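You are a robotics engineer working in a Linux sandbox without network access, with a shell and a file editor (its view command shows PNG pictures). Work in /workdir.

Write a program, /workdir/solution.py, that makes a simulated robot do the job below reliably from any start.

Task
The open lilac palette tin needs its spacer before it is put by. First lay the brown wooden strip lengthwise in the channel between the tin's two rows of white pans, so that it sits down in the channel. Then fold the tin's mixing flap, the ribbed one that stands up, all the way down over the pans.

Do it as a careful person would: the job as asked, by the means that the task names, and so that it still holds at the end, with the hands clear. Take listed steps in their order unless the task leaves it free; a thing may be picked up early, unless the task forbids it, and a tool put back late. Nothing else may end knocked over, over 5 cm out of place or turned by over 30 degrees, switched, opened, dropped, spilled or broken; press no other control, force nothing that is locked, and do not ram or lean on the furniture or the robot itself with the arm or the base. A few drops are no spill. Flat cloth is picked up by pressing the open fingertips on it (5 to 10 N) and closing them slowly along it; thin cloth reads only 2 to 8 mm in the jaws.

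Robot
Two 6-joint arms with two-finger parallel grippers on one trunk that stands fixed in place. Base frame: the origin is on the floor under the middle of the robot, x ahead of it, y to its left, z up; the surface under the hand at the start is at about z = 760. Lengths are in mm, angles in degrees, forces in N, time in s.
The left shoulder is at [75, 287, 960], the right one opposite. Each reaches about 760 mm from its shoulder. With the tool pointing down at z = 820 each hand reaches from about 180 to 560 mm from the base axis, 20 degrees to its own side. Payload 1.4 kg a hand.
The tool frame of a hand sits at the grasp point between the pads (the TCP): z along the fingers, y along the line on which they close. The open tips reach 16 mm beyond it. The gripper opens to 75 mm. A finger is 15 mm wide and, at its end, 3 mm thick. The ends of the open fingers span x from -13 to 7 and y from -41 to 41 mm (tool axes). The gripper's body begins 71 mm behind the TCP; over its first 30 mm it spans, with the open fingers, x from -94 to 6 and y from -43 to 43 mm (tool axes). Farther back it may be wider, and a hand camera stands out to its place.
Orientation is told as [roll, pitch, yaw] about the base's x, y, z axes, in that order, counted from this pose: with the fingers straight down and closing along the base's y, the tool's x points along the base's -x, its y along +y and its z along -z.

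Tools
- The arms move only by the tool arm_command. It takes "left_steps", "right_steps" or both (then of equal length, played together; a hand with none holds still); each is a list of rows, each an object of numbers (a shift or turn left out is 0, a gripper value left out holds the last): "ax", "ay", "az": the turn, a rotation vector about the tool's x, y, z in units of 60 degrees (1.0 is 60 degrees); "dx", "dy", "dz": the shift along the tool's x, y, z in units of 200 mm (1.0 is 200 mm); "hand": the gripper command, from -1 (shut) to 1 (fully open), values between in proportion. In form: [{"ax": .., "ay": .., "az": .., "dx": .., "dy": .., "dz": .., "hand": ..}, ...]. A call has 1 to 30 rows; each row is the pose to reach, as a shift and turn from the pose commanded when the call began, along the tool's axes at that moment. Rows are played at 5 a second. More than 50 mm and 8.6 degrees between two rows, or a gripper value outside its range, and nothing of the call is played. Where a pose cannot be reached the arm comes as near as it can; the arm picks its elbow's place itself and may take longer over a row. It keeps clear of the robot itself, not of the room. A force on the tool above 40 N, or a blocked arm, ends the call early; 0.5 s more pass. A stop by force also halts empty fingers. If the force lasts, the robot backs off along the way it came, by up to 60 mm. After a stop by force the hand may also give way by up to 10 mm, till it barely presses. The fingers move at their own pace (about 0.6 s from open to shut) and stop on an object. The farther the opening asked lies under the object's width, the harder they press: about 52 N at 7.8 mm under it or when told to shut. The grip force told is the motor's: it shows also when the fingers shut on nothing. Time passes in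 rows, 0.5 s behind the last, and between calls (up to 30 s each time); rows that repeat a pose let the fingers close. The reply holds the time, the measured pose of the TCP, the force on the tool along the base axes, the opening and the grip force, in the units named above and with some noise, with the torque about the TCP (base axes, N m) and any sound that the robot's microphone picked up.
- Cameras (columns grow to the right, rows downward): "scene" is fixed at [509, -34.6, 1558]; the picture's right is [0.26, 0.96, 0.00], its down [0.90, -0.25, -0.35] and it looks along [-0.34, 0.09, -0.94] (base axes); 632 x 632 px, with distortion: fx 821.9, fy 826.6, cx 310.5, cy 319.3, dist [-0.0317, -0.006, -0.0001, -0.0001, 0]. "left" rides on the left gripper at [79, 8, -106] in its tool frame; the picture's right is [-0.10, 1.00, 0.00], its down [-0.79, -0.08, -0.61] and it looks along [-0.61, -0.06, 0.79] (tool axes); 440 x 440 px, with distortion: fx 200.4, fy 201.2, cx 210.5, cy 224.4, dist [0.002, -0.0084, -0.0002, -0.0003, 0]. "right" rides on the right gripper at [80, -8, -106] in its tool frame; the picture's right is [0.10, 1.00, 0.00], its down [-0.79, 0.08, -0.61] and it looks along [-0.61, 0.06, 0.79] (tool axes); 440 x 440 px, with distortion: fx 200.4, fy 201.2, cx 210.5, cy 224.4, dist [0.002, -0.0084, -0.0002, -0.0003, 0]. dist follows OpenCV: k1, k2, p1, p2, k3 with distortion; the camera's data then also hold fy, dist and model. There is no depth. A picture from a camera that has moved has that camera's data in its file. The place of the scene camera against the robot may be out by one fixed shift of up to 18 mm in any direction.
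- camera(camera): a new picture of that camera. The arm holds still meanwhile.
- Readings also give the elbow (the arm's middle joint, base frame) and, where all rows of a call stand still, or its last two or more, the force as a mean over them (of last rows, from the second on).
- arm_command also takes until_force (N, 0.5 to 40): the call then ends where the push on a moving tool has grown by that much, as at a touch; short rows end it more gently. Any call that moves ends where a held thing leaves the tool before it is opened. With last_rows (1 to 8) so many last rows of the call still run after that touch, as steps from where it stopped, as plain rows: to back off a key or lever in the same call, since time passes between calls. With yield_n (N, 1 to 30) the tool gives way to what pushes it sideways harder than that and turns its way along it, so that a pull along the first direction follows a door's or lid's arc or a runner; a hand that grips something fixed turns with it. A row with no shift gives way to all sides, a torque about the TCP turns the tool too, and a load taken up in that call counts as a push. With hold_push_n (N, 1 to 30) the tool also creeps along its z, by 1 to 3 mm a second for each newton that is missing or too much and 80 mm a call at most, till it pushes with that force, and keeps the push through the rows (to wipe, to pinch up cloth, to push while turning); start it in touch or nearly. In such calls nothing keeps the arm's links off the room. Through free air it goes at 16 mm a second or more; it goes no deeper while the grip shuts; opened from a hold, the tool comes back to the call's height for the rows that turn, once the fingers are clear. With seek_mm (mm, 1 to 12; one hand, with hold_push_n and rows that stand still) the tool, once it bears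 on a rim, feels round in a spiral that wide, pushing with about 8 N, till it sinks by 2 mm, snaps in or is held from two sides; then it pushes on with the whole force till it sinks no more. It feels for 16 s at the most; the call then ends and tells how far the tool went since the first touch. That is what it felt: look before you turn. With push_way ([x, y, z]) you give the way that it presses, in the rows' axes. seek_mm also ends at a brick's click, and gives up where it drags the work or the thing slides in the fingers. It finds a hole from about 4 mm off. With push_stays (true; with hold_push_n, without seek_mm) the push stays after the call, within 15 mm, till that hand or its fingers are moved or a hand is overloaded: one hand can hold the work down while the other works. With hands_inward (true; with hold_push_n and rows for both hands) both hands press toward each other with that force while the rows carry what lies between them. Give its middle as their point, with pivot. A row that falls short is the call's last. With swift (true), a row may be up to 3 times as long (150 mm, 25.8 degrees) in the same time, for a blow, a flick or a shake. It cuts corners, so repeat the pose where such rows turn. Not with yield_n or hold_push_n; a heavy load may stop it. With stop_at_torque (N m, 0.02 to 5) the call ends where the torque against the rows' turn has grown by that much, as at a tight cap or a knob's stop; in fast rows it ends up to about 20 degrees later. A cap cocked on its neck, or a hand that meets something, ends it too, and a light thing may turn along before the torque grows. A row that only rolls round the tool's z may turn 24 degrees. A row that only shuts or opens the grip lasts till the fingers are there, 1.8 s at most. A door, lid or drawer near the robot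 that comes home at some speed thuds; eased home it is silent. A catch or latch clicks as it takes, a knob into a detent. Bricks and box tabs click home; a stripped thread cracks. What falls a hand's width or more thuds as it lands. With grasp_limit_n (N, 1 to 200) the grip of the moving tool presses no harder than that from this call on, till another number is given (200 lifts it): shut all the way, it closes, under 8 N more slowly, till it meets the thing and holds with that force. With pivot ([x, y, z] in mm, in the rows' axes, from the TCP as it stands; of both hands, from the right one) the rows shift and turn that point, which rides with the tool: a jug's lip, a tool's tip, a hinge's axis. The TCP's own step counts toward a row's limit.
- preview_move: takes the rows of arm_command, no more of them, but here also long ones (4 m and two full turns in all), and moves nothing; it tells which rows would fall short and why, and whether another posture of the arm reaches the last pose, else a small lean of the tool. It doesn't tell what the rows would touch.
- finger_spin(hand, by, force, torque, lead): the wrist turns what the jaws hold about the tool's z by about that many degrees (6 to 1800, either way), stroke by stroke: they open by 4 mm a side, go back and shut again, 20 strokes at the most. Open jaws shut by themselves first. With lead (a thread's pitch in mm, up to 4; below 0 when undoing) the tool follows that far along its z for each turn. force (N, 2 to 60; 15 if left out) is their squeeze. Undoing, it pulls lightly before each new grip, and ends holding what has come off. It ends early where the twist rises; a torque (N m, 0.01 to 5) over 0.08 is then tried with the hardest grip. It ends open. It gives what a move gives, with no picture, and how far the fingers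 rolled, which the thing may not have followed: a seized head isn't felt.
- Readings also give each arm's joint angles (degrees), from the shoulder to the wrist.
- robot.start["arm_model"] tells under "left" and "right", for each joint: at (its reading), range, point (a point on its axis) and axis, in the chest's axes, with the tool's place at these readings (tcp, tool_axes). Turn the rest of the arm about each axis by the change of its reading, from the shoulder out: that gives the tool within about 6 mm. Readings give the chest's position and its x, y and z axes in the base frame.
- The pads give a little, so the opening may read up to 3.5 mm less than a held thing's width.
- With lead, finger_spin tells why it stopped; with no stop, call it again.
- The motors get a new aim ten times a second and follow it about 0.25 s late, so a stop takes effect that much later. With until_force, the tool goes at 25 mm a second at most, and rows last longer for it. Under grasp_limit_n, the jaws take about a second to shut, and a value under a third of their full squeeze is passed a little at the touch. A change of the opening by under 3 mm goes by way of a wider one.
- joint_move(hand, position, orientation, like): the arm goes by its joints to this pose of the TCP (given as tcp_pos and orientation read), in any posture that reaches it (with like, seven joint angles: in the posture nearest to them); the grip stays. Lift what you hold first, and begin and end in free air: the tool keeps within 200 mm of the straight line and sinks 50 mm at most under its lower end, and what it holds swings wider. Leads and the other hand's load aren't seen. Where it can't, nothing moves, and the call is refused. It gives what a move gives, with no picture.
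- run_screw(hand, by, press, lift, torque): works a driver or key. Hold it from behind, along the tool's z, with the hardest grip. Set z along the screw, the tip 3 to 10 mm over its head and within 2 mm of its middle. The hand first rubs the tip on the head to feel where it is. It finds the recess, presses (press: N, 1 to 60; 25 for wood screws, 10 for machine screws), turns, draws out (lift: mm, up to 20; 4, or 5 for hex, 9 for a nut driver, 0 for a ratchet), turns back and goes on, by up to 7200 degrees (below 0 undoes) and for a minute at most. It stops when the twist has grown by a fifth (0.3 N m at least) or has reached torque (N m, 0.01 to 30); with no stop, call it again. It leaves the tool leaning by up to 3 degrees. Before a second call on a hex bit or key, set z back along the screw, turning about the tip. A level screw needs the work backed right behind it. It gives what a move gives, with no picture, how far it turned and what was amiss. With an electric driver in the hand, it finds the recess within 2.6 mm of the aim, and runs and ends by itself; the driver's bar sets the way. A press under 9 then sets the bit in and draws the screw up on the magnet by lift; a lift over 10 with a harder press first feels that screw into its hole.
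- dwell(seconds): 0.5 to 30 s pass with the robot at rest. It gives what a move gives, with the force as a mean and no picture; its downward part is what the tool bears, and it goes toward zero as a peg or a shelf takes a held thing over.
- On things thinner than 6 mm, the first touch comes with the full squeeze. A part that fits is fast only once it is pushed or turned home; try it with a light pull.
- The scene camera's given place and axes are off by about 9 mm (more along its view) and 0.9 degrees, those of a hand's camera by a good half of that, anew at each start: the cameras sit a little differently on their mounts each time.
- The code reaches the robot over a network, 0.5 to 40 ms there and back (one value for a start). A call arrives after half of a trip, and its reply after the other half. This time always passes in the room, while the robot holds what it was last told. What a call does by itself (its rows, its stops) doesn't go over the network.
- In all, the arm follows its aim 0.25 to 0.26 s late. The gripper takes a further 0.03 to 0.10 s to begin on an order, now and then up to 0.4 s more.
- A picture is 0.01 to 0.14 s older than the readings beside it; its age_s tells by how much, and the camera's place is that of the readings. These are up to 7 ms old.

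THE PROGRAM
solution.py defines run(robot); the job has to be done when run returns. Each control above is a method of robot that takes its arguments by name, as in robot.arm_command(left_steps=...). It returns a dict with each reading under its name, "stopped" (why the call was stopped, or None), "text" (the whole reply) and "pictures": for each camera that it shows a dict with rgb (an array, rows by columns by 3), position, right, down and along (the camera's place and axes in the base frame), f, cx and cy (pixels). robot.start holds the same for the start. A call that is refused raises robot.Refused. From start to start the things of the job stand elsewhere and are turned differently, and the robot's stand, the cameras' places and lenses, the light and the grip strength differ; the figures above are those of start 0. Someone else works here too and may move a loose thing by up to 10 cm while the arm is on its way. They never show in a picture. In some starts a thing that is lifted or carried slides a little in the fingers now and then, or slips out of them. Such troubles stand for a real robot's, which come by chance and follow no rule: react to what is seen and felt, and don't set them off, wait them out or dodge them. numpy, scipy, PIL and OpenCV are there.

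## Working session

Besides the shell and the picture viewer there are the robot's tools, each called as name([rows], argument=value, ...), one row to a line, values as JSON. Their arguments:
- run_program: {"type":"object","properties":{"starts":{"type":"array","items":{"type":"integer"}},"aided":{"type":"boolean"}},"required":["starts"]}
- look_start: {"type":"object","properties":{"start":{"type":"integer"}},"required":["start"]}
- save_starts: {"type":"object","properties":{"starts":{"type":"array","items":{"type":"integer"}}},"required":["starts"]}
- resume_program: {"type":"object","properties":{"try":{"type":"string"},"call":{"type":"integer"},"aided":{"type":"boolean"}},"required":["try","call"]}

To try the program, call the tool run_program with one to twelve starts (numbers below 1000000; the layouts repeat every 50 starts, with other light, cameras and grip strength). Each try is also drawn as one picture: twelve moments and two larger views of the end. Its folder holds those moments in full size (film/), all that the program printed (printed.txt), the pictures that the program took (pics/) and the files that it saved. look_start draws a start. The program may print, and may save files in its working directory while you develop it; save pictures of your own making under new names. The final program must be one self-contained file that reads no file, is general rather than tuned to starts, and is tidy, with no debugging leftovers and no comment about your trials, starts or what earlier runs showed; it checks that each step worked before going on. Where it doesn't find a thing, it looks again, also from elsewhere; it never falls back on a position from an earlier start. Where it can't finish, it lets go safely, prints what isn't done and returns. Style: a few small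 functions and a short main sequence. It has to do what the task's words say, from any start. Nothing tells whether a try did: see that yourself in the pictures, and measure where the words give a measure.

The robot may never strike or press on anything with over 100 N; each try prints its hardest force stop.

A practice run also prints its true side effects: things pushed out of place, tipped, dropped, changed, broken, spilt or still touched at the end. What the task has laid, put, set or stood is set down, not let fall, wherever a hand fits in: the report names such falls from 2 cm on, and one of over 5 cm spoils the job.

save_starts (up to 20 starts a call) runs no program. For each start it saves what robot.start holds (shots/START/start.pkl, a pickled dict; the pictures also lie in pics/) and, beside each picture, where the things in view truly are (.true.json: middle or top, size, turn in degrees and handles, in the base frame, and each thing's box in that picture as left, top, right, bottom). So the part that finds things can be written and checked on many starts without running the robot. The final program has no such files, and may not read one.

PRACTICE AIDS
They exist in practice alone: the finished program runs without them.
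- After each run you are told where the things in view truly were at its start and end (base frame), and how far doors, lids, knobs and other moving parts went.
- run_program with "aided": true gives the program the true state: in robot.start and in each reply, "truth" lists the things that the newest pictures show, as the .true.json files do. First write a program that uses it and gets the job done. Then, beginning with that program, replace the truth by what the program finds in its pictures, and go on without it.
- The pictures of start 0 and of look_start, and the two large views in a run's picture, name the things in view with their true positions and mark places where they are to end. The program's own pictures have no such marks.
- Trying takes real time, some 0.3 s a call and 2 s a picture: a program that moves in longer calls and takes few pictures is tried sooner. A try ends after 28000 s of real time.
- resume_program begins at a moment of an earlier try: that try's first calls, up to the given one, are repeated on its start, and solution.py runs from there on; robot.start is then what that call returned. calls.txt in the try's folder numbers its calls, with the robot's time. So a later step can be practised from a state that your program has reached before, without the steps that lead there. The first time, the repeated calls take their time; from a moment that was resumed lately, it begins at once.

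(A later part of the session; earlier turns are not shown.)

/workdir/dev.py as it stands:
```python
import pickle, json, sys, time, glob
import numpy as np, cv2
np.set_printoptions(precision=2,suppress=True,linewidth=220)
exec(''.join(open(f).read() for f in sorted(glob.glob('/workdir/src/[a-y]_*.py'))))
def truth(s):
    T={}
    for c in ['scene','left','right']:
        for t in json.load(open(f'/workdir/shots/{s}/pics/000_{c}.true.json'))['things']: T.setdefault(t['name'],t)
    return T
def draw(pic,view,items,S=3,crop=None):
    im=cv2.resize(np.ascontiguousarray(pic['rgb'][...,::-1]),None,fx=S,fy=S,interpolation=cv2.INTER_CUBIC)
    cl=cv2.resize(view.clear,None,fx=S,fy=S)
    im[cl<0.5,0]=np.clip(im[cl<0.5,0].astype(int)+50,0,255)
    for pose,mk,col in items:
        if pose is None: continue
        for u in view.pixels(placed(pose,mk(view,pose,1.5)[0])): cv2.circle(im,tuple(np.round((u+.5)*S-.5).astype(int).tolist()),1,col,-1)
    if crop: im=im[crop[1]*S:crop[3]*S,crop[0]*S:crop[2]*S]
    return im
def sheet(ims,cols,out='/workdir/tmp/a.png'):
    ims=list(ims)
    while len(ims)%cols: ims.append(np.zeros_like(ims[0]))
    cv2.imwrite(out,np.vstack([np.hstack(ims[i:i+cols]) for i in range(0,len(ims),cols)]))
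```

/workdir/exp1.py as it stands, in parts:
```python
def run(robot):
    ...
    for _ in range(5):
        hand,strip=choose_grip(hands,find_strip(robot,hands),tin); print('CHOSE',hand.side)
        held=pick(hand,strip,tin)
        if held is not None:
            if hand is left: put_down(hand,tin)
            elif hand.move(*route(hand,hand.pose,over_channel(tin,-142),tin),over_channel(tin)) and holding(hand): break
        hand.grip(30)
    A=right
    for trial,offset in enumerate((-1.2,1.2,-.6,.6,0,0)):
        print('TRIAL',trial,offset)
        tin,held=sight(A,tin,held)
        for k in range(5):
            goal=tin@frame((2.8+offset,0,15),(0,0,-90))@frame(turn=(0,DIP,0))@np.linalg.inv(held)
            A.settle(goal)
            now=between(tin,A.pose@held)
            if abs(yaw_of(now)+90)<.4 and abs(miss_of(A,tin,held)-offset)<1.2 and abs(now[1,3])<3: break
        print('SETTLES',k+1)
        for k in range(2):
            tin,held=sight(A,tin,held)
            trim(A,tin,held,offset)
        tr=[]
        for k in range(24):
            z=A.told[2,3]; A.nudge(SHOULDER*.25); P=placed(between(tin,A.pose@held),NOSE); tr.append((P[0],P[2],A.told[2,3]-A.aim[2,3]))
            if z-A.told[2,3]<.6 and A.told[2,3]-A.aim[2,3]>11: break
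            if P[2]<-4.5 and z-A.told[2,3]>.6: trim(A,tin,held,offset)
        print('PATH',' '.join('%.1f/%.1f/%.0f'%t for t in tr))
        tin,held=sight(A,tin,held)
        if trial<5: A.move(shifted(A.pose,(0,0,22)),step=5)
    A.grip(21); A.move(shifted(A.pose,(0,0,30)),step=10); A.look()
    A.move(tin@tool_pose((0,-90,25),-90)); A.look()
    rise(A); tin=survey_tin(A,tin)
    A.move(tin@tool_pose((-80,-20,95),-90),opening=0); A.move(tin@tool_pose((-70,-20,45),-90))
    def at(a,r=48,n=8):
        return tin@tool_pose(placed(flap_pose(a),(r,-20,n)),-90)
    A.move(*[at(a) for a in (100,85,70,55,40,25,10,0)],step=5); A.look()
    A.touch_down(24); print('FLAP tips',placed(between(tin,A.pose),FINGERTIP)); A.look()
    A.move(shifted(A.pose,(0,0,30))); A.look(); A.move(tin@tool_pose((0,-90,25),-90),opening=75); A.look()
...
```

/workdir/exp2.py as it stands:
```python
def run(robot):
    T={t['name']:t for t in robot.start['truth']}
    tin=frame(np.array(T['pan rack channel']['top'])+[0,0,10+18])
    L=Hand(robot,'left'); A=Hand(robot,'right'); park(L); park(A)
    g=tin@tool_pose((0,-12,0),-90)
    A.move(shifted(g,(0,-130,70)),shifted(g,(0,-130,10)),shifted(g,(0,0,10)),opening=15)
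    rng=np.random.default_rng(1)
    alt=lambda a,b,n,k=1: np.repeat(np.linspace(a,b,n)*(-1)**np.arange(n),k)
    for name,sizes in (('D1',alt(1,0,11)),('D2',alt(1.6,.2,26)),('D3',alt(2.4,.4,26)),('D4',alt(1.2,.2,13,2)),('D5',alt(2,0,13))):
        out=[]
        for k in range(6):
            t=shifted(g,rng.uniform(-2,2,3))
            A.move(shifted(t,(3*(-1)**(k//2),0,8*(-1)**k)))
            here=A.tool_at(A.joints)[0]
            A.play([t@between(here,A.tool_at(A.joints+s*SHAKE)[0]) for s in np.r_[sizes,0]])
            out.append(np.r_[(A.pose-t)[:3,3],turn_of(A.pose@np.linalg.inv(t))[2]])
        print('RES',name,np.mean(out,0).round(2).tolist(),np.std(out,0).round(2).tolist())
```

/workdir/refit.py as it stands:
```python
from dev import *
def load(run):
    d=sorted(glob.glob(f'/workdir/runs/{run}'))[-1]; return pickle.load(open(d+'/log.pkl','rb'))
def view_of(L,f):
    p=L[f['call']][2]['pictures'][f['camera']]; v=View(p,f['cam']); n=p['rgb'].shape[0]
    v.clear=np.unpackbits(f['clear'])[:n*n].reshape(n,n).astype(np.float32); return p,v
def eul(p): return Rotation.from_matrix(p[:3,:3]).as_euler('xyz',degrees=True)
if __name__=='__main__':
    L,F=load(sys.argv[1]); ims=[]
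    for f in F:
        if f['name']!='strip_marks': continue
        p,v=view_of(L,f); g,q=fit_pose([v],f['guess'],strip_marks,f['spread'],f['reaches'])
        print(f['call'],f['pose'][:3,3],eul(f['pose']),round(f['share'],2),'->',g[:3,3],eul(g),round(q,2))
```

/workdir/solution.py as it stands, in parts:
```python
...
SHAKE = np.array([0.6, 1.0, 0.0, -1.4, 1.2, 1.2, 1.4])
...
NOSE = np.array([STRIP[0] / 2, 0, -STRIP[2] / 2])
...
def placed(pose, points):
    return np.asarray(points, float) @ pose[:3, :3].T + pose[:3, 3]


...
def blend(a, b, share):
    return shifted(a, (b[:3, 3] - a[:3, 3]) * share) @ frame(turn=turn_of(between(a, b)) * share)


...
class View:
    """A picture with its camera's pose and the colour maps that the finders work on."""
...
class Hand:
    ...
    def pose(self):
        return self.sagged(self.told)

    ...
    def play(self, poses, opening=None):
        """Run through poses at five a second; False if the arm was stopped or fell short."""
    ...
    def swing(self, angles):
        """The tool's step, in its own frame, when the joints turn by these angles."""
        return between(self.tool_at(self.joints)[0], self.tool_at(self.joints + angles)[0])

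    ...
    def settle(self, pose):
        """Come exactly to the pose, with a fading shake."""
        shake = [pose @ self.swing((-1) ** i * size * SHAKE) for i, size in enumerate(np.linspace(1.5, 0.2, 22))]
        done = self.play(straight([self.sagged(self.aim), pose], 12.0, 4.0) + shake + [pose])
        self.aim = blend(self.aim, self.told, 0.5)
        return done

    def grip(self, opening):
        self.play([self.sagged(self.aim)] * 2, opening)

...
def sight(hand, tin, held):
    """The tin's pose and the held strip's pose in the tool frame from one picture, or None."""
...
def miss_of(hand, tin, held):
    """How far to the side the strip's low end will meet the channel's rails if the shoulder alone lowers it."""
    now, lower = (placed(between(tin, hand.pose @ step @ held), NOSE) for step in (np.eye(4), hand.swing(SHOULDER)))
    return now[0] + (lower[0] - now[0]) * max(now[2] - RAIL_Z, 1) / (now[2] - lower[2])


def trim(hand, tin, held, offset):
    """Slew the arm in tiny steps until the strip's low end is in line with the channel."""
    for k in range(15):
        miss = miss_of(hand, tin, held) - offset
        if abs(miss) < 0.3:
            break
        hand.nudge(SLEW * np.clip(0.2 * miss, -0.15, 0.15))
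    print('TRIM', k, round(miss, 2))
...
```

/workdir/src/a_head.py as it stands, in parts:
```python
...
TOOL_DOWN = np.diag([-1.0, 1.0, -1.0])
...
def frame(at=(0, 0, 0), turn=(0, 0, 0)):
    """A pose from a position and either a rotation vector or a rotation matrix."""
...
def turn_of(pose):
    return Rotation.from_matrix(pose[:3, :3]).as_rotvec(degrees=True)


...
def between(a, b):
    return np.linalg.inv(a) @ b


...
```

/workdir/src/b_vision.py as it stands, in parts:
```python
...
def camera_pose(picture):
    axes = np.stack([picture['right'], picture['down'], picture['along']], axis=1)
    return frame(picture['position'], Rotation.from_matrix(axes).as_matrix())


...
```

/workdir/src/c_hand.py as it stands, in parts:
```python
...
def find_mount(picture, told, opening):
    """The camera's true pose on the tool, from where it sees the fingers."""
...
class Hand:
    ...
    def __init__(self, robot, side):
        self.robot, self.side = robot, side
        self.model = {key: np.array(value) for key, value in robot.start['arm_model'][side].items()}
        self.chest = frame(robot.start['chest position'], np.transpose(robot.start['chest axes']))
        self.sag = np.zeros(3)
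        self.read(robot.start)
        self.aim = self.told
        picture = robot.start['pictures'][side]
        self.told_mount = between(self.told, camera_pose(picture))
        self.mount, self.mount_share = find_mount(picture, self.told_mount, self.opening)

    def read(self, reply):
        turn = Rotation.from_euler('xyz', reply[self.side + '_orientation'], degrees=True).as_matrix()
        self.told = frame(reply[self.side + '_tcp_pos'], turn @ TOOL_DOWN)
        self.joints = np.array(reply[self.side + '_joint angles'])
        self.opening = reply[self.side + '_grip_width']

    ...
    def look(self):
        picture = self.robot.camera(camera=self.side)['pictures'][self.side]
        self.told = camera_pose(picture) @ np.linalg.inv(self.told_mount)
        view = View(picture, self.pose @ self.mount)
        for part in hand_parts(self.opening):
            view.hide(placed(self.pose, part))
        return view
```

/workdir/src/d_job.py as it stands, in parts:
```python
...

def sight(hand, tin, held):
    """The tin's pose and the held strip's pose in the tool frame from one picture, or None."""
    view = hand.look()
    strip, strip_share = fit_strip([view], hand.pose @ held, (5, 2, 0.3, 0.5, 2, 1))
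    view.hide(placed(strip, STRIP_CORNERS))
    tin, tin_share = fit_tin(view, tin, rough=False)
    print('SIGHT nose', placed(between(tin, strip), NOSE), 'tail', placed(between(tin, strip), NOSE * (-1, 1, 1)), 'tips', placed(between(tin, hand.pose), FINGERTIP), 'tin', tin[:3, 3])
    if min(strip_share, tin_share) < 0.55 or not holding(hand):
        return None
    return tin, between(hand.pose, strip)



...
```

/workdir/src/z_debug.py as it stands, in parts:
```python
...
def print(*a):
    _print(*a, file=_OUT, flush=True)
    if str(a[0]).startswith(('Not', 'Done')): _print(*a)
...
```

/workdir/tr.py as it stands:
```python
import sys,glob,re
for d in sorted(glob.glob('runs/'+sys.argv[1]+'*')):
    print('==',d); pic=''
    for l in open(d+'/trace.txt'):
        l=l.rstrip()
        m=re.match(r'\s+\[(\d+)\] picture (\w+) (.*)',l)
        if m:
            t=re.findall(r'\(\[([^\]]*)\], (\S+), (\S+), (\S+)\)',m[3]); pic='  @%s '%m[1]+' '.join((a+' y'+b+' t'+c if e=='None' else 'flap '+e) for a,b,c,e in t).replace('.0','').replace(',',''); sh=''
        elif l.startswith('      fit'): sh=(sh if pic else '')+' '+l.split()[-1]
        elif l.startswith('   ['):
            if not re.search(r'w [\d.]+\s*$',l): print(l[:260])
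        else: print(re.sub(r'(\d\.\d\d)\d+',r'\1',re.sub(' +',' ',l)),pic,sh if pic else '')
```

```bash
cd /workdir && python3 tr.py 012 | sed 's/flap 100[.0-9]*//; /^\(TRIM\|TRIAL\|SETTLES\|PATH\)/s/@.*//'
```

```text
== runs/012_start0
CHOSE right   @7 343 111 766 y-154 t0   0.62 0.65
PICK vision bottom 759.61 touch 761.75   @14 343 111 766 y-154 t0   0.99
PICK depth 4.00   @14 343 111 766 y-154 t0   0.99
PICK held [-6.6 -0.3 -2.9]   @23 341 108 785 y-154 t1   1.00
TRIAL 0 -1.2   
SIGHT nose [ 0.8 -51.8 17.3] tail [-0.4 56.2 19. ] tips [ 0.9 -4.7 26. ] tin [410.7 -54.2 772. ]   @25 409 -54 798 y-89 t2   1.00 0.88
SETTLES 2   
SIGHT nose [ 3.7 -52.4 4.8] tail [ 2.7 55.2 14. ] tips [ 3.8 -6.2 16.8] tin [410.7 -53.8 772. ]   @28 412 -55 789 y-90 t6   0.97 0.90
TRIM 1 0.17   
SIGHT nose [ 3.7 -52.3 4.8] tail [ 2.5 55.3 14. ] tips [ 3.8 -6.1 16.8] tin [410.6 -53.6 772.2]   @30 412 -55 789 y-90 t6   0.97 0.92
TRIM 1 -0.03   
PATH 2.7/5.0/2 1.9/4.8/3 2.8/4.7/5 2.9/4.0/6 0.1/0.4/4 0.2/0.4/6 0.1/0.3/7 0.0/-0.3/8 0.2/-0.2/10 0.3/-0.5/12   
SIGHT nose [ 1.9 -53.1 -0.3] tail [ 0.4 54.6 7.9] tips [ 2.1 -6.9 11.2] tin [410.4 -53.3 771.9]   @42 410 -56 784 y-90 t5   1.00 0.91
TRIAL 1 1.2   
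SIGHT nose [ 0.6 -53.9 13.3] tail [-0.7 53.8 20.4] tips [ 1.1 -7.5 24.4] tin [410.8 -53.4 773.2]   @44 409 -56 797 y-90 t5   0.97 0.89
SETTLES 1   
SIGHT nose [ 5. -51.3 4.7] tail [ 4.2 56.2 14.4] tips [ 5.3 -5.2 17. ] tin [411.6 -54.3 772.5]   @46 413 -54 790 y-90 t6   0.97 0.91
TRIM 2 -0.09   
SIGHT nose [ 5. -51.3 4.6] tail [ 4.3 56.2 14.5] tips [ 5.3 -5.2 17. ] tin [412. -54.8 772.4]   @49 413 -54 790 y-90 t6   0.97 0.94
TRIM 4 -0.0   
PATH 2.7/3.8/0 2.7/3.7/2 2.7/3.7/4 2.4/3.0/5 0.9/0.4/4 0.9/0.3/5 1.0/0.1/7 1.0/-0.2/8 1.1/-0.4/10 1.2/-0.6/11   
SIGHT nose [ 2.8 -53.6 -0.3] tail [ 2.6 54.1 8.4] tips [ 3.5 -7.5 11.5] tin [411.6 -54.7 771.7]   @64 412 -56 784 y-90 t5   0.95 0.90
TRIAL 2 -0.6   
SIGHT nose [ 0.9 -54.3 13.5] tail [ 1.3 53.4 21.5] tips [ 2.2 -8.1 25.1] tin [411.7 -54.4 772.9]   @66 411 -57 798 y-90 t5   1.00 0.94
SETTLES 1   
SIGHT nose [ 5.1 -52.9 6.2] tail [ 5.2 54.7 15.5] tips [ 5.7 -6.8 18.4] tin [411.6 -54. 772. ]   @68 414 -55 791 y-90 t6   0.97 0.90
TRIM 3 0.08   
SIGHT nose [ 4.9 -52.9 6. ] tail [ 5. 54.7 15.2] tips [ 5.5 -6.8 18.2] tin [410.4 -53. 772.5]   @72 414 -56 791 y-90 t6   0.97 0.92
TRIM 1 -0.04   
PATH 3.1/6.1/2 3.6/5.5/3 2.7/4.3/4 2.8/3.6/5 2.4/2.0/5 2.1/1.2/6 0.9/-0.4/6 1.0/-0.6/8 0.9/-0.8/9 1.1/-0.7/11   
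SIGHT nose [ 2.3 -51.3 -0.7] tail [ 1.9 56.4 8. ] tips [ 2.8 -5.4 11.3] tin [410.5 -53.1 772. ]   @84 411 -54 784 y-90 t5   0.95 0.91
TRIAL 3 0.6   
SIGHT nose [ 0.6 -51.7 12.4] tail [ 0.4 56. 20.2] tips [ 1.5 -5.6 24.1] tin [411.2 -53.8 772.9]   @86 410 -55 797 y-90 t5   1.00 0.90
SETTLES 2   
SIGHT nose [ 5.6 -53. 5.9] tail [ 5.6 54.6 15.4] tips [ 6.1 -7. 18.3] tin [411.3 -53.7 771.8]   @89 415 -56 791 y-90 t6   0.95 0.95
TRIM 1 -0.15   
SIGHT nose [ 5.5 -52.9 5.7] tail [ 5.7 54.6 15.5] tips [ 6. -7.1 18.3] tin [411.1 -53.2 771.8]   @91 415 -56 791 y-90 t6   0.92 0.93
TRIM 5 -0.15   
PATH 4.1/6.2/2 4.0/5.5/3 2.7/4.6/4 2.2/2.7/3 0.5/0.3/3 0.6/0.3/4 0.4/-0.1/6 0.4/-0.1/8 1.0/-0.6/9 0.8/-0.4/11 1.2/-0.8/12   
SIGHT nose [ 2.2 -54.3 -0.8] tail [ 2.1 53.3 7.7] tips [ 2.9 -8.6 11.2] tin [411.6 -54.4 771.9]   @108 411 -57 784 y-90 t5   0.97 0.91
TRIAL 4 0   
SIGHT nose [ -0.9 -55.7 12.6] tail [-0.3 52.1 19.7] tips [ 0.4 -9.6 24. ] tin [411.8 -53.7 773.4]   @110 409 -58 797 y-90 t5   1.00 0.94
SETTLES 1   
SIGHT nose [ 5.4 -52.1 6.5] tail [ 4.6 55.5 16.6] tips [ 5.6 -6.3 19.3] tin [411.9 -54. 772.1]   @112 414 -55 792 y-90 t6   0.95 0.93
TRIM 1 0.1   
SIGHT nose [ 5.5 -51.9 6.3] tail [ 4.6 55.6 16.5] tips [ 5.6 -6.2 19.2] tin [411.4 -53.4 772.1]   @114 414 -55 792 y-90 t6   0.95 0.94
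TRIM 1 -0.11   
PATH 4.5/6.5/2 3.5/6.4/4 3.2/5.3/4 2.7/3.0/4 2.7/1.9/4 1.4/-0.5/4 1.4/-0.5/5 1.5/-0.5/7 1.2/-0.8/9 1.3/-0.8/10 1.7/-1.2/12   
SIGHT nose [ 3.4 -52.6 -0.9] tail [ 2.5 55. 8.1] tips [ 3.6 -7. 11.5] tin [411.2 -53.7 771.7]   @127 412 -56 784 y-90 t5   0.97 0.90
TRIAL 5 0   
SIGHT nose [ 1.8 -52.9 14.4] tail [ 1.6 54.8 22.8] tips [ 2.7 -7.1 26.5] tin [411.7 -54.1 772.9]   @129 411 -56 799 y-90 t5   1.00 0.89
SETTLES 2   
SIGHT nose [ 3.9 -53.4 5.7] tail [ 4.2 54.2 15.5] tips [ 4.6 -7.7 18.5] tin [411.5 -53.9 772.2]   @132 413 -56 791 y-90 t6   0.97 0.91
TRIM 5 -0.11   
SIGHT nose [ 4.1 -53.3 5.7] tail [ 4.2 54.2 15.4] tips [ 4.7 -7.7 18.4] tin [412.3 -54.9 772.4]   @138 413 -56 791 y-90 t6   0.95 0.94
TRIM 3 0.04   
PATH 3.7/5.7/2 3.7/5.5/3 2.8/4.6/4 2.3/3.9/5 0.5/1.7/5 0.6/0.2/5 0.8/-1.1/5 0.9/-1.4/7 0.8/-1.3/9 0.9/-1.6/10 0.9/-1.5/12   
SIGHT nose [ 2.7 -54.7 -1.1] tail [ 3.6 53. 7.7] tips [ 3.8 -9.2 11.3] tin [411.8 -54.6 771.9]   @153 412 -58 784 y-90 t5   0.95 0.92
FLAP tips [ 12.5 -19.7 10.2]   @165 407 -57 772 y-90 t90 flap 8 
cpu 17.94   @178 407 -57 772 y-90 t90 flap 7.3 
```

```bash
cd /workdir && cat > t9.py <<'EOF'
from refit import *
L,F=load(sys.argv[1])
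def told(rep,s='right'): return frame(rep[s+'_tcp_pos'],Rotation.from_euler('xyz',rep[s+'_orientation'],degrees=True).as_matrix()@TOOL_DOWN)
m=between(told(L[0][2]),camera_pose(L[0][2]['pictures']['right'])); print('start',m[:3,3],turn_of(m))
last=None
for i,(n,kw,rep,_) in enumerate(L):
    if n=='camera' and kw['camera']=='right':
        if i<30 and 0: print(rep.keys())
        k=between(last,camera_pose(rep['pictures']['right'])); d=k@np.linalg.inv(m)
        print(i,d[:3,3],turn_of(d), [x for x in rep if x.startswith('right')][:2])
    elif 'right_tcp_pos' in rep: last=told(rep)
print(L[30][2]['text'])
EOF
python3 t9.py '012*'
```

```text
start [  79.     -6.77 -106.36] [-30.54 -27.64  81.1 ]
5 [-0.35 -1.07 -0.03] [-0.07 -0.12 -0.04] []
10 [-0.08 -0.39  0.3 ] [-0.08 -0.01 -0.02] []
12 [-0.32 -0.36  0.23] [-0.05 -0.04 -0.  ] []
14 [-0.25 -0.28  0.21] [-0.05 -0.02 -0.07] []
23 [-0.25 -0.14 -0.01] [-0.04 -0.05  0.01] []
25 [-0.34 -1.31 -0.08] [-0.06 -0.1  -0.02] []
28 [-0.02 -1.43  0.37] [-0.05 -0.14 -0.05] []
30 [-0.16 -1.38  0.37] [-0.06 -0.17 -0.08] []
42 [-0.38 -1.36  0.14] [-0.11 -0.12 -0.05] []
44 [-0.34 -1.04 -0.02] [-0.06 -0.09 -0.09] []
46 [-0.59 -1.29 -0.03] [-0.08 -0.16 -0.02] []
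49 [-0.74 -1.27 -0.07] [-0.01 -0.15 -0.06] []
64 [-0.16 -1.26  0.3 ] [-0.06 -0.16 -0.01] []
66 [-0.82 -0.89  0.18] [-0.1  -0.1  -0.03] []
68 [-0.38 -1.41  0.28] [-0.06 -0.12 -0.  ] []
72 [-0.51 -0.96 -0.  ] [-0.09 -0.08 -0.04] []
84 [-0.21 -1.27  0.29] [-0.09 -0.13 -0.02] []
86 [-0.37 -1.14  0.03] [-0.12 -0.12 -0.05] []
89 [-0.34 -1.31  0.29] [-0.08 -0.16 -0.01] []
91 [-0.33 -1.4   0.28] [-0.11 -0.16 -0.06] []
108 [-0.22 -1.08 -0.06] [-0.1  -0.11 -0.04] []
110 [-0.27 -1.4  -0.12] [-0.1  -0.09 -0.02] []
112 [-0.6  -1.37  0.24] [-0.09 -0.15 -0.07] []
114 [-0.58 -1.26  0.23] [-0.1  -0.15 -0.06] []
127 [-0.08 -1.23  0.09] [-0.06 -0.15 -0.07] []
129 [-0.35 -0.97  0.09] [-0.1  -0.1  -0.06] []
132 [-0.02 -1.38  0.06] [-0.04 -0.08 -0.03] []
138 [-0.31 -1.37 -0.02] [-0.12 -0.08 -0.06] []
153 [-0.41 -1.23  0.13] [-0.07 -0.08 -0.04] []
156 [-0.2  -1.5  -0.03] [-0.01 -0.09  0.01] []
158 [-0.2  -1.17  0.34] [-0.08 -0.03 -0.07] []
161 [-0.38 -1.31  0.11] [-0.07 -0.13 -0.09] []
165 [-0.15 -1.31  0.19] [-0.1  -0.13 -0.02] []
169 [-0.31 -0.96  0.07] [-0.04 -0.12 -0.06] []
171 [-0.25 -1.26  0.09] [-0.1  -0.13 -0.08] []
173 [-0.13 -1.08  0.21] [-0.09 -0.09 -0.08] []
175 [-0.12 -1.31  0.07] [-0.05 -0.11 -0.07] []
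taken
```

```bash
cd /workdir && python3 - <<'EOF'
s=open('src/c_hand.py').read()
s=s.replace('''        picture = self.robot.camera(camera=self.side)['pictures'][self.side]
        self.told = camera_pose(picture) @ np.linalg.inv(self.told_mount)
        view = View(picture, self.pose @ self.mount)
''','''        view = View(self.robot.camera(camera=self.side)['pictures'][self.side], self.pose @ self.mount)
''')
s=s.replace('''        self.told_mount = between(self.told, camera_pose(picture))
        self.mount, self.mount_share = find_mount(picture, self.told_mount, self.opening)
''','''        self.mount, self.mount_share = find_mount(picture, between(self.told, camera_pose(picture)), self.opening)
''')
open('src/c_hand.py','w').write(s)
s=open('exp1.py').read()
s=s.replace('''        for k in range(2):
            tin,held=sight(A,tin,held)
            trim(A,tin,held,offset)
''','''        for k in range(6):
            tin,held=sight(A,tin,held)
            print('MISS',miss_of(A,tin,held)-offset)
            if abs(miss_of(A,tin,held)-offset)<.3: break
            trim(A,tin,held,offset)
''')
open('exp1.py','w').write(s)
EOF
cat src/[a-d]_*.py exp1.py src/z_debug.py > solution.py; python3 -c "import ast;ast.parse(open('solution.py').read())"
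cat > tr2.sh <<'EOF'
python3 tr.py $1 | sed 's/flap 100[.0-9]*//; /^\(TRIM\|TRIAL\|SETTLES\|PATH\|MISS\)/s/@.*//' | awk '/^(TRIM|SETTLES|MISS)/{printf "%s",$0; next} {print}' | sed 's/  */ /g'
EOF
```

```text
(no output)
```

run_program(starts=[0], aided=true)

```text
start 0: the program ran to its end; ended at 227 s after 205 calls; force stops 0; side effects: none; picture: runs/013_start0/film.png
truly, at the start (base frame, mm): wooden strip middle [343.0, 111.0, 766.0], turned -154.0 degrees; pan rack channel top [409.0, -55.0, 765.0], turned -90.0 degrees; mixing flap middle [369.0, -55.0, 809.0], turned to 100.0 degrees (shut 0.0, open 184.0); pan rack spring tab middle [380.0, -105.0, 769.0], turned to -1.3 degrees (shut -5.0, open 12.0); pan rack spring tab middle [380.0, -88.0, 769.0], turned to -1.3 degrees (shut -5.0, open 12.0); half pan middle [390.0, -105.0, 770.0], turned -90.0 degrees; pan rack spring tab middle [380.0, -72.0, 769.0], turned to -1.3 degrees (shut -5.0, open 12.0); half pan middle [390.0, -88.0, 770.0], turned -90.0 degrees; half pan middle [390.0, -72.0, 770.0], turned -90.0 degrees; pan rack spring tab middle [380.0, -55.0, 769.0], turned to -1.3 degrees (shut -5.0, open 12.0); half pan middle [390.0, -55.0, 770.0], turned -90.0 degrees; pan rack spring tab middle [380.0, -38.0, 769.0], turned to -1.3 degrees (shut -5.0, open 12.0); half pan middle [390.0, -38.0, 770.0], turned -90.0 degrees; half pan middle [427.0, -105.0, 770.0], turned -90.0 degrees; pan rack spring tab middle [380.0, -22.0, 769.0], turned to -1.3 degrees (shut -5.0, open 12.0); half pan middle [427.0, -88.0, 770.0], turned -90.0 degrees
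truly, at the end (base frame, mm): wooden strip middle [397.0, -66.0, 774.0], turned -95.0 degrees; pan rack channel top [398.0, -62.0, 765.0], turned -95.0 degrees; mixing flap middle [399.0, -63.0, 782.0], turned to 8.4 degrees (shut 0.0, open 184.0); steel ruler middle [410.0, 490.0, 761.0], turned -89.0 degrees; pencil middle [455.0, 469.0, 763.0], turned -93.0 degrees; paint tube middle [552.0, -389.0, 769.0], turned -91.0 degrees; paint tube middle [552.0, -333.0, 769.0], turned -89.0 degrees; paint tube middle [553.0, -413.0, 769.0], turned -86.0 degrees; paint tube middle [554.0, -306.0, 769.0], turned -90.0 degrees; watercolour paper sheet middle [545.0, 450.0, 760.0]; paint tube middle [550.0, -274.0, 769.0], turned -87.0 degrees; paint tube middle [562.0, -437.0, 769.0], turned -78.0 degrees; half pan middle [411.0, -114.0, 770.0], turned -95.0 degrees; tube cap middle [591.0, -410.0, 774.0], turned -86.0 degrees; half pan middle [413.0, -97.0, 770.0], turned -95.0 degrees; eraser middle [465.0, 620.0, 766.0], turned -65.0 degrees
truly, parts that move: mixing flap turns from 0 (shut) to 184 (open) degrees: 100 at the start, 7.4 to 100.3 on the way, 8.4 at the end; pan rack spring tab turns from -5 (shut) to 12 (open) degrees: -1.3 at the start, -1.3 to -1.3 on the way, -1.3 at the end; pan rack spring tab turns from -5 (shut) to 12 (open) degrees: -1.3 at the start, -1.3 to -1.3 on the way, -1.3 at the end; pan rack spring tab turns from -5 (shut) to 12 (open) degrees: -1.3 at the start, -1.3 to -1.3 on the way, -1.3 at the end; pan rack spring tab turns from -5 (shut) to 12 (open) degrees: -1.3 at the start, -1.3 to -1.3 on the way, -1.3 at the end; pan rack spring tab turns from -5 (shut) to 12 (open) degrees: -1.3 at the start, -1.3 to -1.3 on the way, -1.3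 at the end; pan rack spring tab turns from -5 (shut) to 12 (open) degrees: -1.3 at the start, -1.3 to -1.3 on the way, -1.3 at the end; pan rack spring tab turns from -5 (shut) to 12 (open) degrees: -1.3 at the start, -1.3 to -1.3 on the way, -1.3 at the end
```

```bash
cd /workdir && sh tr2.sh 013
```

```text
== runs/013_start0
CHOSE right @7 343 111 766 y-154 t0 0.62 0.65
PICK vision bottom 759.78 touch 761.45 @14 343 111 766 y-154 t0 0.99
PICK depth 4.70 @14 343 111 766 y-154 t0 0.99
PICK held [-7.9 -0.5 -1.9] @23 341 108 788 y-154 t0 0.97
TRIAL 0 -1.2 
SIGHT nose [ -0.3 -51.7 18.8] tail [-1.1 56.3 20.7] tips [-0. -5.9 26.6] tin [409.2 -54.4 771.7] @25 408 -54 800 y-90 t2 1.00 0.89
SETTLES 1 SIGHT nose [ 1.2 -53.2 4.8] tail [ 0.7 54.4 13.7] tips [ 1.7 -8.1 15.6] tin [409.8 -54.9 772.8] @27 410 -56 790 y-90 t5 1.00 0.87
MISS -0.61 TRIM 1 -0.13 SIGHT nose [ 1.4 -53.2 4.9] tail [ 0.5 54.4 13.6] tips [ 1.8 -8.1 15.6] tin [410.3 -54.9 772.5] @29 410 -56 790 y-90 t5 1.00 0.89
MISS -0.51 TRIM 2 -0.24 SIGHT nose [ 1.6 -53.5 4.8] tail [ 0.7 54.1 13.9] tips [ 2. -8.5 15.7] tin [410.4 -55.5 772.6] @32 410 -56 790 y-90 t5 1.00 0.90
MISS -0.26 PATH 1.3/4.5/1 1.9/4.7/3 0.3/3.1/3 0.6/3.0/5 -0.1/0.7/4 0.3/0.2/6 -0.3/-1.7/6 -1.0/-3.5/5 -1.3/-3.6/7 -1.0/-3.4/9 -1.0/-3.6/10 -1.0/-4.1/12 
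SIGHT nose [ -0.6 -55.1 -3.3] tail [-1.2 52.7 3.9] tips [ 0.1 -10.2 6.7] tin [410. -55.2 772. ] @45 408 -58 781 y-90 t5 0.97 0.94
TRIAL 1 1.2 
SIGHT nose [ 0.1 -56.3 10.2] tail [-1.4 51.4 17.6] tips [ 0.7 -11.1 20.4] tin [407.2 -54.9 773. ] @47 406 -59 794 y-90 t5 1.00 0.91
SETTLES 1 SIGHT nose [ 3.2 -52.4 6. ] tail [ 3.1 55.2 15.5] tips [ 3.8 -7.4 17.2] tin [407.7 -55.1 772.2] @49 409 -55 791 y-91 t5 1.00 0.88
MISS -1.60 TRIM 7 -0.23 SIGHT nose [ 4.1 -55.7 5.5] tail [ 4.6 51.9 14.7] tips [ 4.9 -10.8 16.5] tin [408.2 -55.6 772. ] @57 411 -59 790 y-91 t5 1.00 0.86
MISS -0.54 TRIM 2 -0.1 SIGHT nose [ 4.3 -55.9 5.4] tail [ 4.9 51.6 14.9] tips [ 5.3 -11.1 16.6] tin [408.4 -55.8 771.9] @60 411 -59 790 y-91 t5 1.00 0.88
MISS -0.28 PATH 4.4/5.3/1 4.1/5.3/2 5.4/5.0/4 4.9/4.3/5 3.9/2.2/4 2.5/-0.4/3 2.4/-0.5/5 2.4/-1.5/6 2.4/-1.5/8 2.5/-1.6/9 2.4/-1.7/11 2.6/-1.7/12 
SIGHT nose [ 3.1 -57.5 -1.3] tail [ 3.8 50.3 6.6] tips [ 4.2 -12.7 9.3] tin [408. -55.6 771.7] @73 410 -61 783 y-92 t4 1.00 0.88
TRIAL 2 -0.6 
SIGHT nose [ 1.3 -57.5 12.3] tail [ 1.7 50.2 19.3] tips [ 2.5 -12.4 22.5] tin [406.6 -56.2 772.6] @75 407 -62 796 y-92 t4 1.00 0.90
SETTLES 1 SIGHT nose [ 2.4 -53. 5.2] tail [ 2.4 54.6 14.7] tips [ 3.1 -8.2 16.5] tin [407.1 -56.3 772.2] @77 408 -58 790 y-92 t5 1.00 0.88
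MISS -0.31 TRIM 6 0.27 SIGHT nose [ 2.4 -53. 4.7] tail [ 2.8 54.6 14.6] tips [ 3.3 -8.3 16.2] tin [407.6 -57.4 771.9] @84 408 -58 790 y-92 t5 1.00 0.90
MISS -0.13 PATH 2.5/4.6/1 2.6/4.5/2 0.6/3.9/3 1.5/4.1/5 0.7/1.7/5 -0.2/-0.2/4 0.2/-0.5/6 -0.4/-1.0/7 -1.6/-3.7/6 -1.1/-3.6/8 -1.2/-3.7/9 -1.3/-4.3/10 -1.4/-4.1/12 
SIGHT nose [ -1. -55.5 -3.5] tail [-0.1 52.2 4.6] tips [ 0.3 -10.8 7.1] tin [407.1 -57.3 771.6] @98 405 -61 781 y-92 t5 1.00 0.94
TRIAL 3 0.6 
SIGHT nose [ 0.9 -56.6 11.9] tail [-0.9 51.1 19.9] tips [ 1.1 -11.6 22.5] tin [404.7 -57.3 772.6] @100 403 -62 796 y-92 t4 1.00 0.91
SETTLES 2 SIGHT nose [ 3.3 -54.7 6. ] tail [ 4.2 52.8 15.9] tips [ 4.3 -10. 17.5] tin [404.5 -56.5 772.1] @103 407 -60 792 y-93 t5 1.00 0.90
MISS -0.86 TRIM 2 -0.25 SIGHT nose [ 3.5 -54.8 6.3] tail [ 4.2 52.8 15.9] tips [ 4.4 -10.1 17.7] tin [405. -57.3 771.7] @106 407 -60 792 y-93 t5 1.00 0.89
MISS -0.81 TRIM 3 -0.1 SIGHT nose [ 3.9 -54.9 6. ] tail [ 4.5 52.7 15.8] tips [ 4.7 -10.3 17.5] tin [405.4 -58.1 772. ] @110 407 -61 792 y-93 t5 1.00 0.92
MISS -0.25 PATH 3.9/6.0/2 4.6/5.7/3 3.8/4.3/3 3.7/3.7/5 2.8/1.9/4 2.3/0.1/4 1.5/-1.5/4 1.5/-1.6/6 1.5/-2.0/7 1.5/-2.0/9 1.5/-2.0/11 1.6/-2.2/12 
SIGHT nose [ 2. -57.6 -1.6] tail [ 3. 50.1 6.5] tips [ 3.2 -13.2 9.2] tin [405. -57.6 771.7] @123 406 -63 783 y-94 t5 1.00 0.87
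TRIAL 4 0 
SIGHT nose [ 1.7 -56.4 12.7] tail [ 1.2 51.3 20.2] tips [ 2.5 -11.5 23.3] tin [403.2 -60.5 772.4] @125 403 -65 797 y-94 t4 1.00 0.91
SETTLES 2 SIGHT nose [ 3.2 -55. 6. ] tail [ 3.2 52.6 15.3] tips [ 3.8 -10.3 17.4] tin [402.9 -59.3 771.7] @128 405 -64 791 y-94 t5 1.00 0.94
MISS -0.43 TRIM 2 0.07 SIGHT nose [ 3.2 -55. 6.1] tail [ 3.2 52.6 15.2] tips [ 3.9 -10.3 17.4] tin [403.6 -60.3 772.1] @131 405 -64 791 y-94 t5 1.00 0.93
MISS -0.42 TRIM 1 -0.22 SIGHT nose [ 3. -54.4 6. ] tail [ 3.2 53.2 15.4] tips [ 3.7 -9.8 17.5] tin [404. -61.1 772.2] @133 405 -63 791 y-94 t5 1.00 0.91
MISS -0.57 TRIM 1 -0.25 SIGHT nose [ 3.3 -54.9 6.1] tail [ 3.4 52.7 15.5] tips [ 3.9 -10.3 17.5] tin [403.9 -60.8 771.6] @135 405 -63 791 y-94 t5 1.00 0.94
MISS -0.29 PATH 3.2/6.0/2 3.5/5.8/3 1.8/5.3/4 2.0/5.0/6 0.6/1.8/4 0.6/1.2/5 -1.0/-1.5/4 -0.3/-1.4/6 -0.8/-2.8/6 -1.1/-4.0/6 -1.1/-4.0/8 -1.1/-4.1/10 -1.1/-4.3/11 
SIGHT nose [ -0.6 -56.2 -3.3] tail [ 0. 51.7 2.6] tips [ 0.4 -12.8 6.4] tin [403.4 -60.9 771.6] @149 401 -66 780 y-94 t4 0.97 0.91
TRIAL 5 0 
SIGHT nose [ -0.6 -57.4 11.3] tail [-1.4 50.4 18.2] tips [ -0. -12.4 21.7] tin [400.8 -63.2 772.3] @151 398 -68 795 y-94 t4 1.00 0.94
SETTLES 2 SIGHT nose [ 4.1 -53.3 6.3] tail [ 3.6 54.3 16.5] tips [ 4.4 -8.7 18.1] tin [400.9 -62.9 771.8] @154 403 -65 792 y-94 t5 1.00 0.94
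MISS 0.43 TRIM 1 0.05 SIGHT nose [ 4.1 -53.2 6.3] tail [ 3.5 54.3 16.5] tips [ 4.4 -8.7 18.1] tin [400.5 -62.6 771.9] @156 403 -65 792 y-94 t5 1.00 0.95
MISS 0.43 TRIM 1 0.16 SIGHT nose [ 4.1 -53.2 6.2] tail [ 3.4 54.3 16.4] tips [ 4.4 -8.7 18.1] tin [400.3 -62.2 771.9] @158 403 -65 792 y-94 t5 1.00 0.95
MISS 0.44 TRIM 1 0.2 SIGHT nose [ 4. -53.2 6.3] tail [ 3.5 54.3 16.4] tips [ 4.4 -8.7 18.1] tin [400. -61.8 771.8] @160 403 -65 792 y-94 t5 1.00 0.95
MISS 0.33 TRIM 2 0.28 SIGHT nose [ 4. -53.2 6.2] tail [ 3.4 54.3 16.5] tips [ 4.3 -8.7 18.1] tin [399.9 -62. 771.7] @163 403 -65 792 y-94 t5 1.00 0.95
MISS 0.37 TRIM 1 0.04 SIGHT nose [ 3.7 -52.9 6.4] tail [ 3.1 54.6 16.6] tips [ 4.1 -8.5 18.2] tin [399.8 -61.8 771.6] @165 402 -64 792 y-94 t5 1.00 0.92
MISS -0.06 PATH 4.6/6.3/2 4.4/6.1/4 3.8/5.6/5 2.9/3.2/4 2.8/2.9/5 0.9/-0.1/4 0.6/-1.0/5 0.6/-2.4/5 0.1/-4.0/5 0.3/-4.0/6 0.0/-4.2/8 0.1/-4.2/10 0.4/-4.5/11 0.8/-4.3/13 
SIGHT nose [ 0.5 -54.1 -4.1] tail [-0.3 53.6 3.6] tips [ 1. -9.5 6.7] tin [400.3 -62.7 771.8] @180 399 -65 781 y-94 t4 1.00 0.91
FLAP tips [ 10.6 -19.9 11. ] @192 397 -66 774 y-95 t23 flap 8.2 
cpu 19.80 @205 397 -66 774 y-95 t22 flap 8.4 
```

```bash
cd /workdir && python3 - <<'EOF'
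from dev import *
T=truth(0)
for k in T:
    if any(w in k for w in ('strip','rack','flap','pan','tin','lid')): print(T[k])
EOF
python3 show.py 4.0 3 plain crop=150,80,310,260 '013*:45,158,180'
```

```text
{'name': 'wooden strip', 'centre': [343.0, 111.0, 766.0], 'size': [108.0, 15.0, 10.0], 'yaw': -154.0, 'tilt': 0, 'foot_top_z': [760.0, 771.0], 'box': [366, 369, 452, 461]}
{'name': 'pan rack channel', 'top': [409.0, -55.0, 765.0], 'size': [116.0, 16.0], 'yaw': -90.0}
{'name': 'mixing flap', 'centre': [369.0, -55.0, 809.0], 'handles': [[363.0, -55.0, 839.0]], 'moves': 'turns', 'axis': [0.0, -1.0, 0.0], 'pivot': [375.0, -55.0, 776.0], 'now': 100.0, 'shut_open': [0.0, 184.0], 'box': [189, 448, 312, 503]}
{'name': 'pan rack spring tab', 'centre': [380.0, -105.0, 769.0], 'moves': 'turns', 'axis': [0.0, -1.0, 0.0], 'pivot': [379.0, -105.0, 765.0], 'now': -1.3, 'shut_open': [-5.0, 12.0], 'box': [194, 504, 210, 510]}
{'name': 'half pan', 'centre': [390.0, -105.0, 770.0], 'size': [16.0, 19.0, 10.0], 'yaw': -90.0, 'tilt': 0, 'foot_top_z': [765.0, 775.0], 'box': [194, 506, 214, 530]}
```

View /workdir/tmp/a.png

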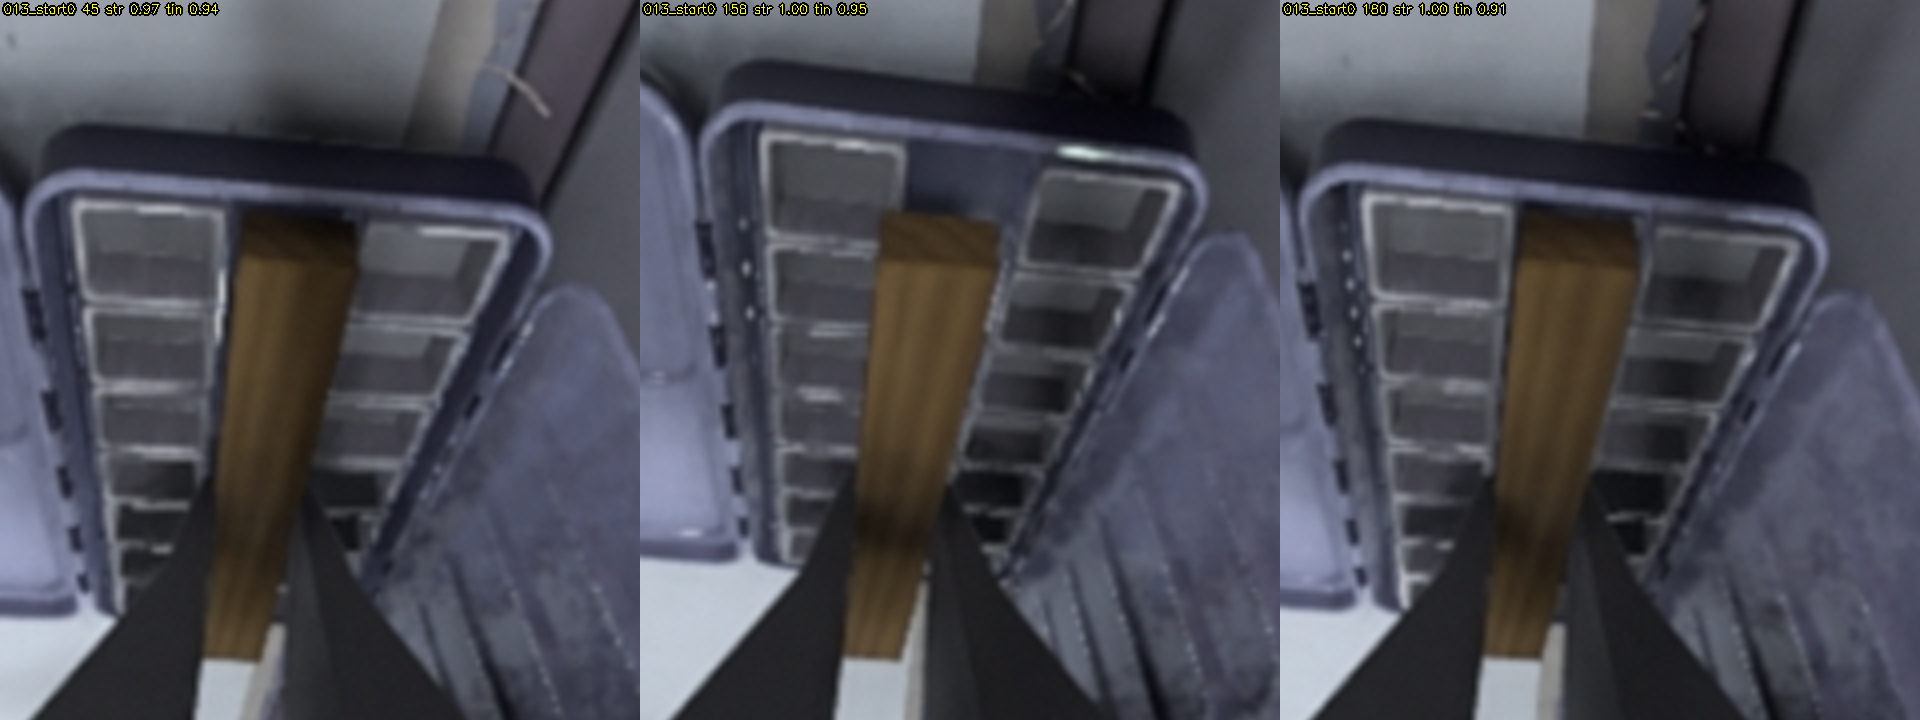

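```bash
cd /workdir && python3 - <<'EOF'
s=open('exp1.py').read()
a=s.index("    for trial,offset in"); b=s.index("    A.grip(21)")
s=s[:a]+'''    held0=held
    for trial,(roll,dip,x0,slide,size) in enumerate([(12,4,-1.5,4,.7),(12,4,-3,4,.7),(12,0,-1.5,4,.7),(8,4,-1.5,4,.7),(12,4,0,4,.7),(12,4,-1.5,4,.7)]):
        print('TRIAL',trial,roll,dip,x0,slide,size)
        tin,held=sight(A,tin,held0)
        at=lambda x,z,roll,dip: tin@frame((x,0,z),(0,0,-90))@frame(turn=(0,dip,0))@frame(turn=(-roll,0,0))@frame((0,0,5))@np.linalg.inv(held)
        top=6+dip
        for k in range(4):
            A.settle(at(x0,top,roll,dip))
            tin,held=sight(A,tin,held0,quiet=True)
            now=between(tin,A.pose@held); e=placed(now,[NOSE,NOSE*(-1,1,1)])
            if np.abs(e[:,0]-x0).max()<1 and abs(now[1,3])<3: break
        print('SETTLES',k+1,e.ravel())
        def run_(keys,n):
            P=[blend(at(*a),at(*b),(i+1)/n) for a,b in zip(keys,keys[1:]) for i in range(n)]
            A.play([p@A.swing((-1)**i*size*SHAKE) for i,p in enumerate(P)]+P[-1:])
        run_([(x0,top,roll,dip),(x0,-4+dip*.9,roll,dip)],16); sight(A,tin,held0)
        run_([(x0,-4+dip*.9,roll,dip),(slide,-7,roll/2,dip),(slide/2,-9,0,dip/2)],14); tin,held=sight(A,tin,held0)
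        if trial<5: run_([(0,-5,0,dip/2),(0,15,0,dip/2)],12)
'''+s[b:]
open('exp1.py','w').write(s)
s=open('src/d_job.py').read()
s=s.replace("def sight(hand, tin, held):","def sight(hand, tin, held, quiet=False):").replace("    print('SIGHT nose'","    quiet or print('SIGHT nose'").replace(", 'tin', tin[:3, 3])",", 'roll', round(np.degrees(np.arcsin(-between(tin, strip)[2, 1])), 1))")
open('src/d_job.py','w').write(s)
EOF
cat src/[a-d]_*.py exp1.py src/z_debug.py > solution.py; python3 - <<'EOF'
from dev import *
p=frame((0,0,0),(0,0,-90))@frame(turn=(-12,0,0)); print(placed(p,[(0,7.5,0),(0,-7.5,0),(0,0,50)]))
EOF
```

```text
[[ 7.34  0.   -1.56]
 [-7.34 -0.    1.56]
 [10.4   0.   48.91]]
```

run_program(starts=[0], aided=true)

```text
start 0: the program ran to its end; ended at 246 s after 110 calls; force stops 0; side effects: none; picture: runs/014_start0/film.png
truly, at the start (base frame, mm): wooden strip middle [343.0, 111.0, 766.0], turned -154.0 degrees; pan rack channel top [409.0, -55.0, 765.0], turned -90.0 degrees; mixing flap middle [369.0, -55.0, 809.0], turned to 100.0 degrees (shut 0.0, open 184.0); pan rack spring tab middle [380.0, -105.0, 769.0], turned to -1.3 degrees (shut -5.0, open 12.0); pan rack spring tab middle [380.0, -88.0, 769.0], turned to -1.3 degrees (shut -5.0, open 12.0); half pan middle [390.0, -105.0, 770.0], turned -90.0 degrees; pan rack spring tab middle [380.0, -72.0, 769.0], turned to -1.3 degrees (shut -5.0, open 12.0); half pan middle [390.0, -88.0, 770.0], turned -90.0 degrees; half pan middle [390.0, -72.0, 770.0], turned -90.0 degrees; pan rack spring tab middle [380.0, -55.0, 769.0], turned to -1.3 degrees (shut -5.0, open 12.0); half pan middle [390.0, -55.0, 770.0], turned -90.0 degrees; pan rack spring tab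 middle [380.0, -38.0, 769.0], turned to -1.3 degrees (shut -5.0, open 12.0); half pan middle [390.0, -38.0, 770.0], turned -90.0 degrees; half pan middle [427.0, -105.0, 770.0], turned -90.0 degrees; pan rack spring tab middle [380.0, -22.0, 769.0], turned to -1.3 degrees (shut -5.0, open 12.0); half pan middle [427.0, -88.0, 770.0], turned -90.0 degrees
truly, at the end (base frame, mm): wooden strip middle [411.0, -55.0, 770.0], turned -90.0 degrees; pan rack channel top [411.0, -55.0, 765.0], turned -90.0 degrees; mixing flap middle [413.0, -54.0, 777.0], turned to -0.0 degrees (shut 0.0, open 184.0); steel ruler middle [410.0, 490.0, 761.0], turned -89.0 degrees; pencil middle [455.0, 469.0, 763.0], turned -93.0 degrees; paint tube middle [552.0, -389.0, 769.0], turned -91.0 degrees; paint tube middle [552.0, -333.0, 769.0], turned -89.0 degrees; paint tube middle [553.0, -413.0, 769.0], turned -86.0 degrees; paint tube middle [554.0, -306.0, 769.0], turned -90.0 degrees; watercolour paper sheet middle [545.0, 450.0, 760.0]; paint tube middle [550.0, -274.0, 769.0], turned -87.0 degrees; paint tube middle [562.0, -437.0, 769.0], turned -78.0 degrees; tube cap middle [591.0, -410.0, 774.0], turned -86.0 degrees; half pan middle [429.0, -105.0, 770.0], turned -90.0 degrees; eraser middle [465.0, 620.0, 766.0], turned -65.0 degrees; tube cap middle [599.0, -429.0, 774.0], turned -78.0 degrees
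truly, parts that move: mixing flap turns from 0 (shut) to 184 (open) degrees: 100 at the start, -0 to 100.5 on the way, -0 at the end; pan rack spring tab turns from -5 (shut) to 12 (open) degrees: -1.3 at the start, -1.3 to -1.3 on the way, -1.3 at the end; pan rack spring tab turns from -5 (shut) to 12 (open) degrees: -1.3 at the start, -1.3 to -1.3 on the way, -1.3 at the end; pan rack spring tab turns from -5 (shut) to 12 (open) degrees: -1.3 at the start, -1.3 to -0.9 on the way, -1.3 at the end; pan rack spring tab turns from -5 (shut) to 12 (open) degrees: -1.3 at the start, -1.3 to -0.9 on the way, -1.3 at the end; pan rack spring tab turns from -5 (shut) to 12 (open) degrees: -1.3 at the start, -1.3 to -1.3 on the way, -1.3 at the end; pan rack spring tab turns from -5 (shut) to 12 (open) degrees: -1.3 at the start, -1.3 to -1.3 on the way, -1.3 at the end; pan rack spring tab turns from -5 (shut) to 12 (open) degrees: -1.3 at the start, -1.3 to -1.3 on the way, -1.3 at the end
```

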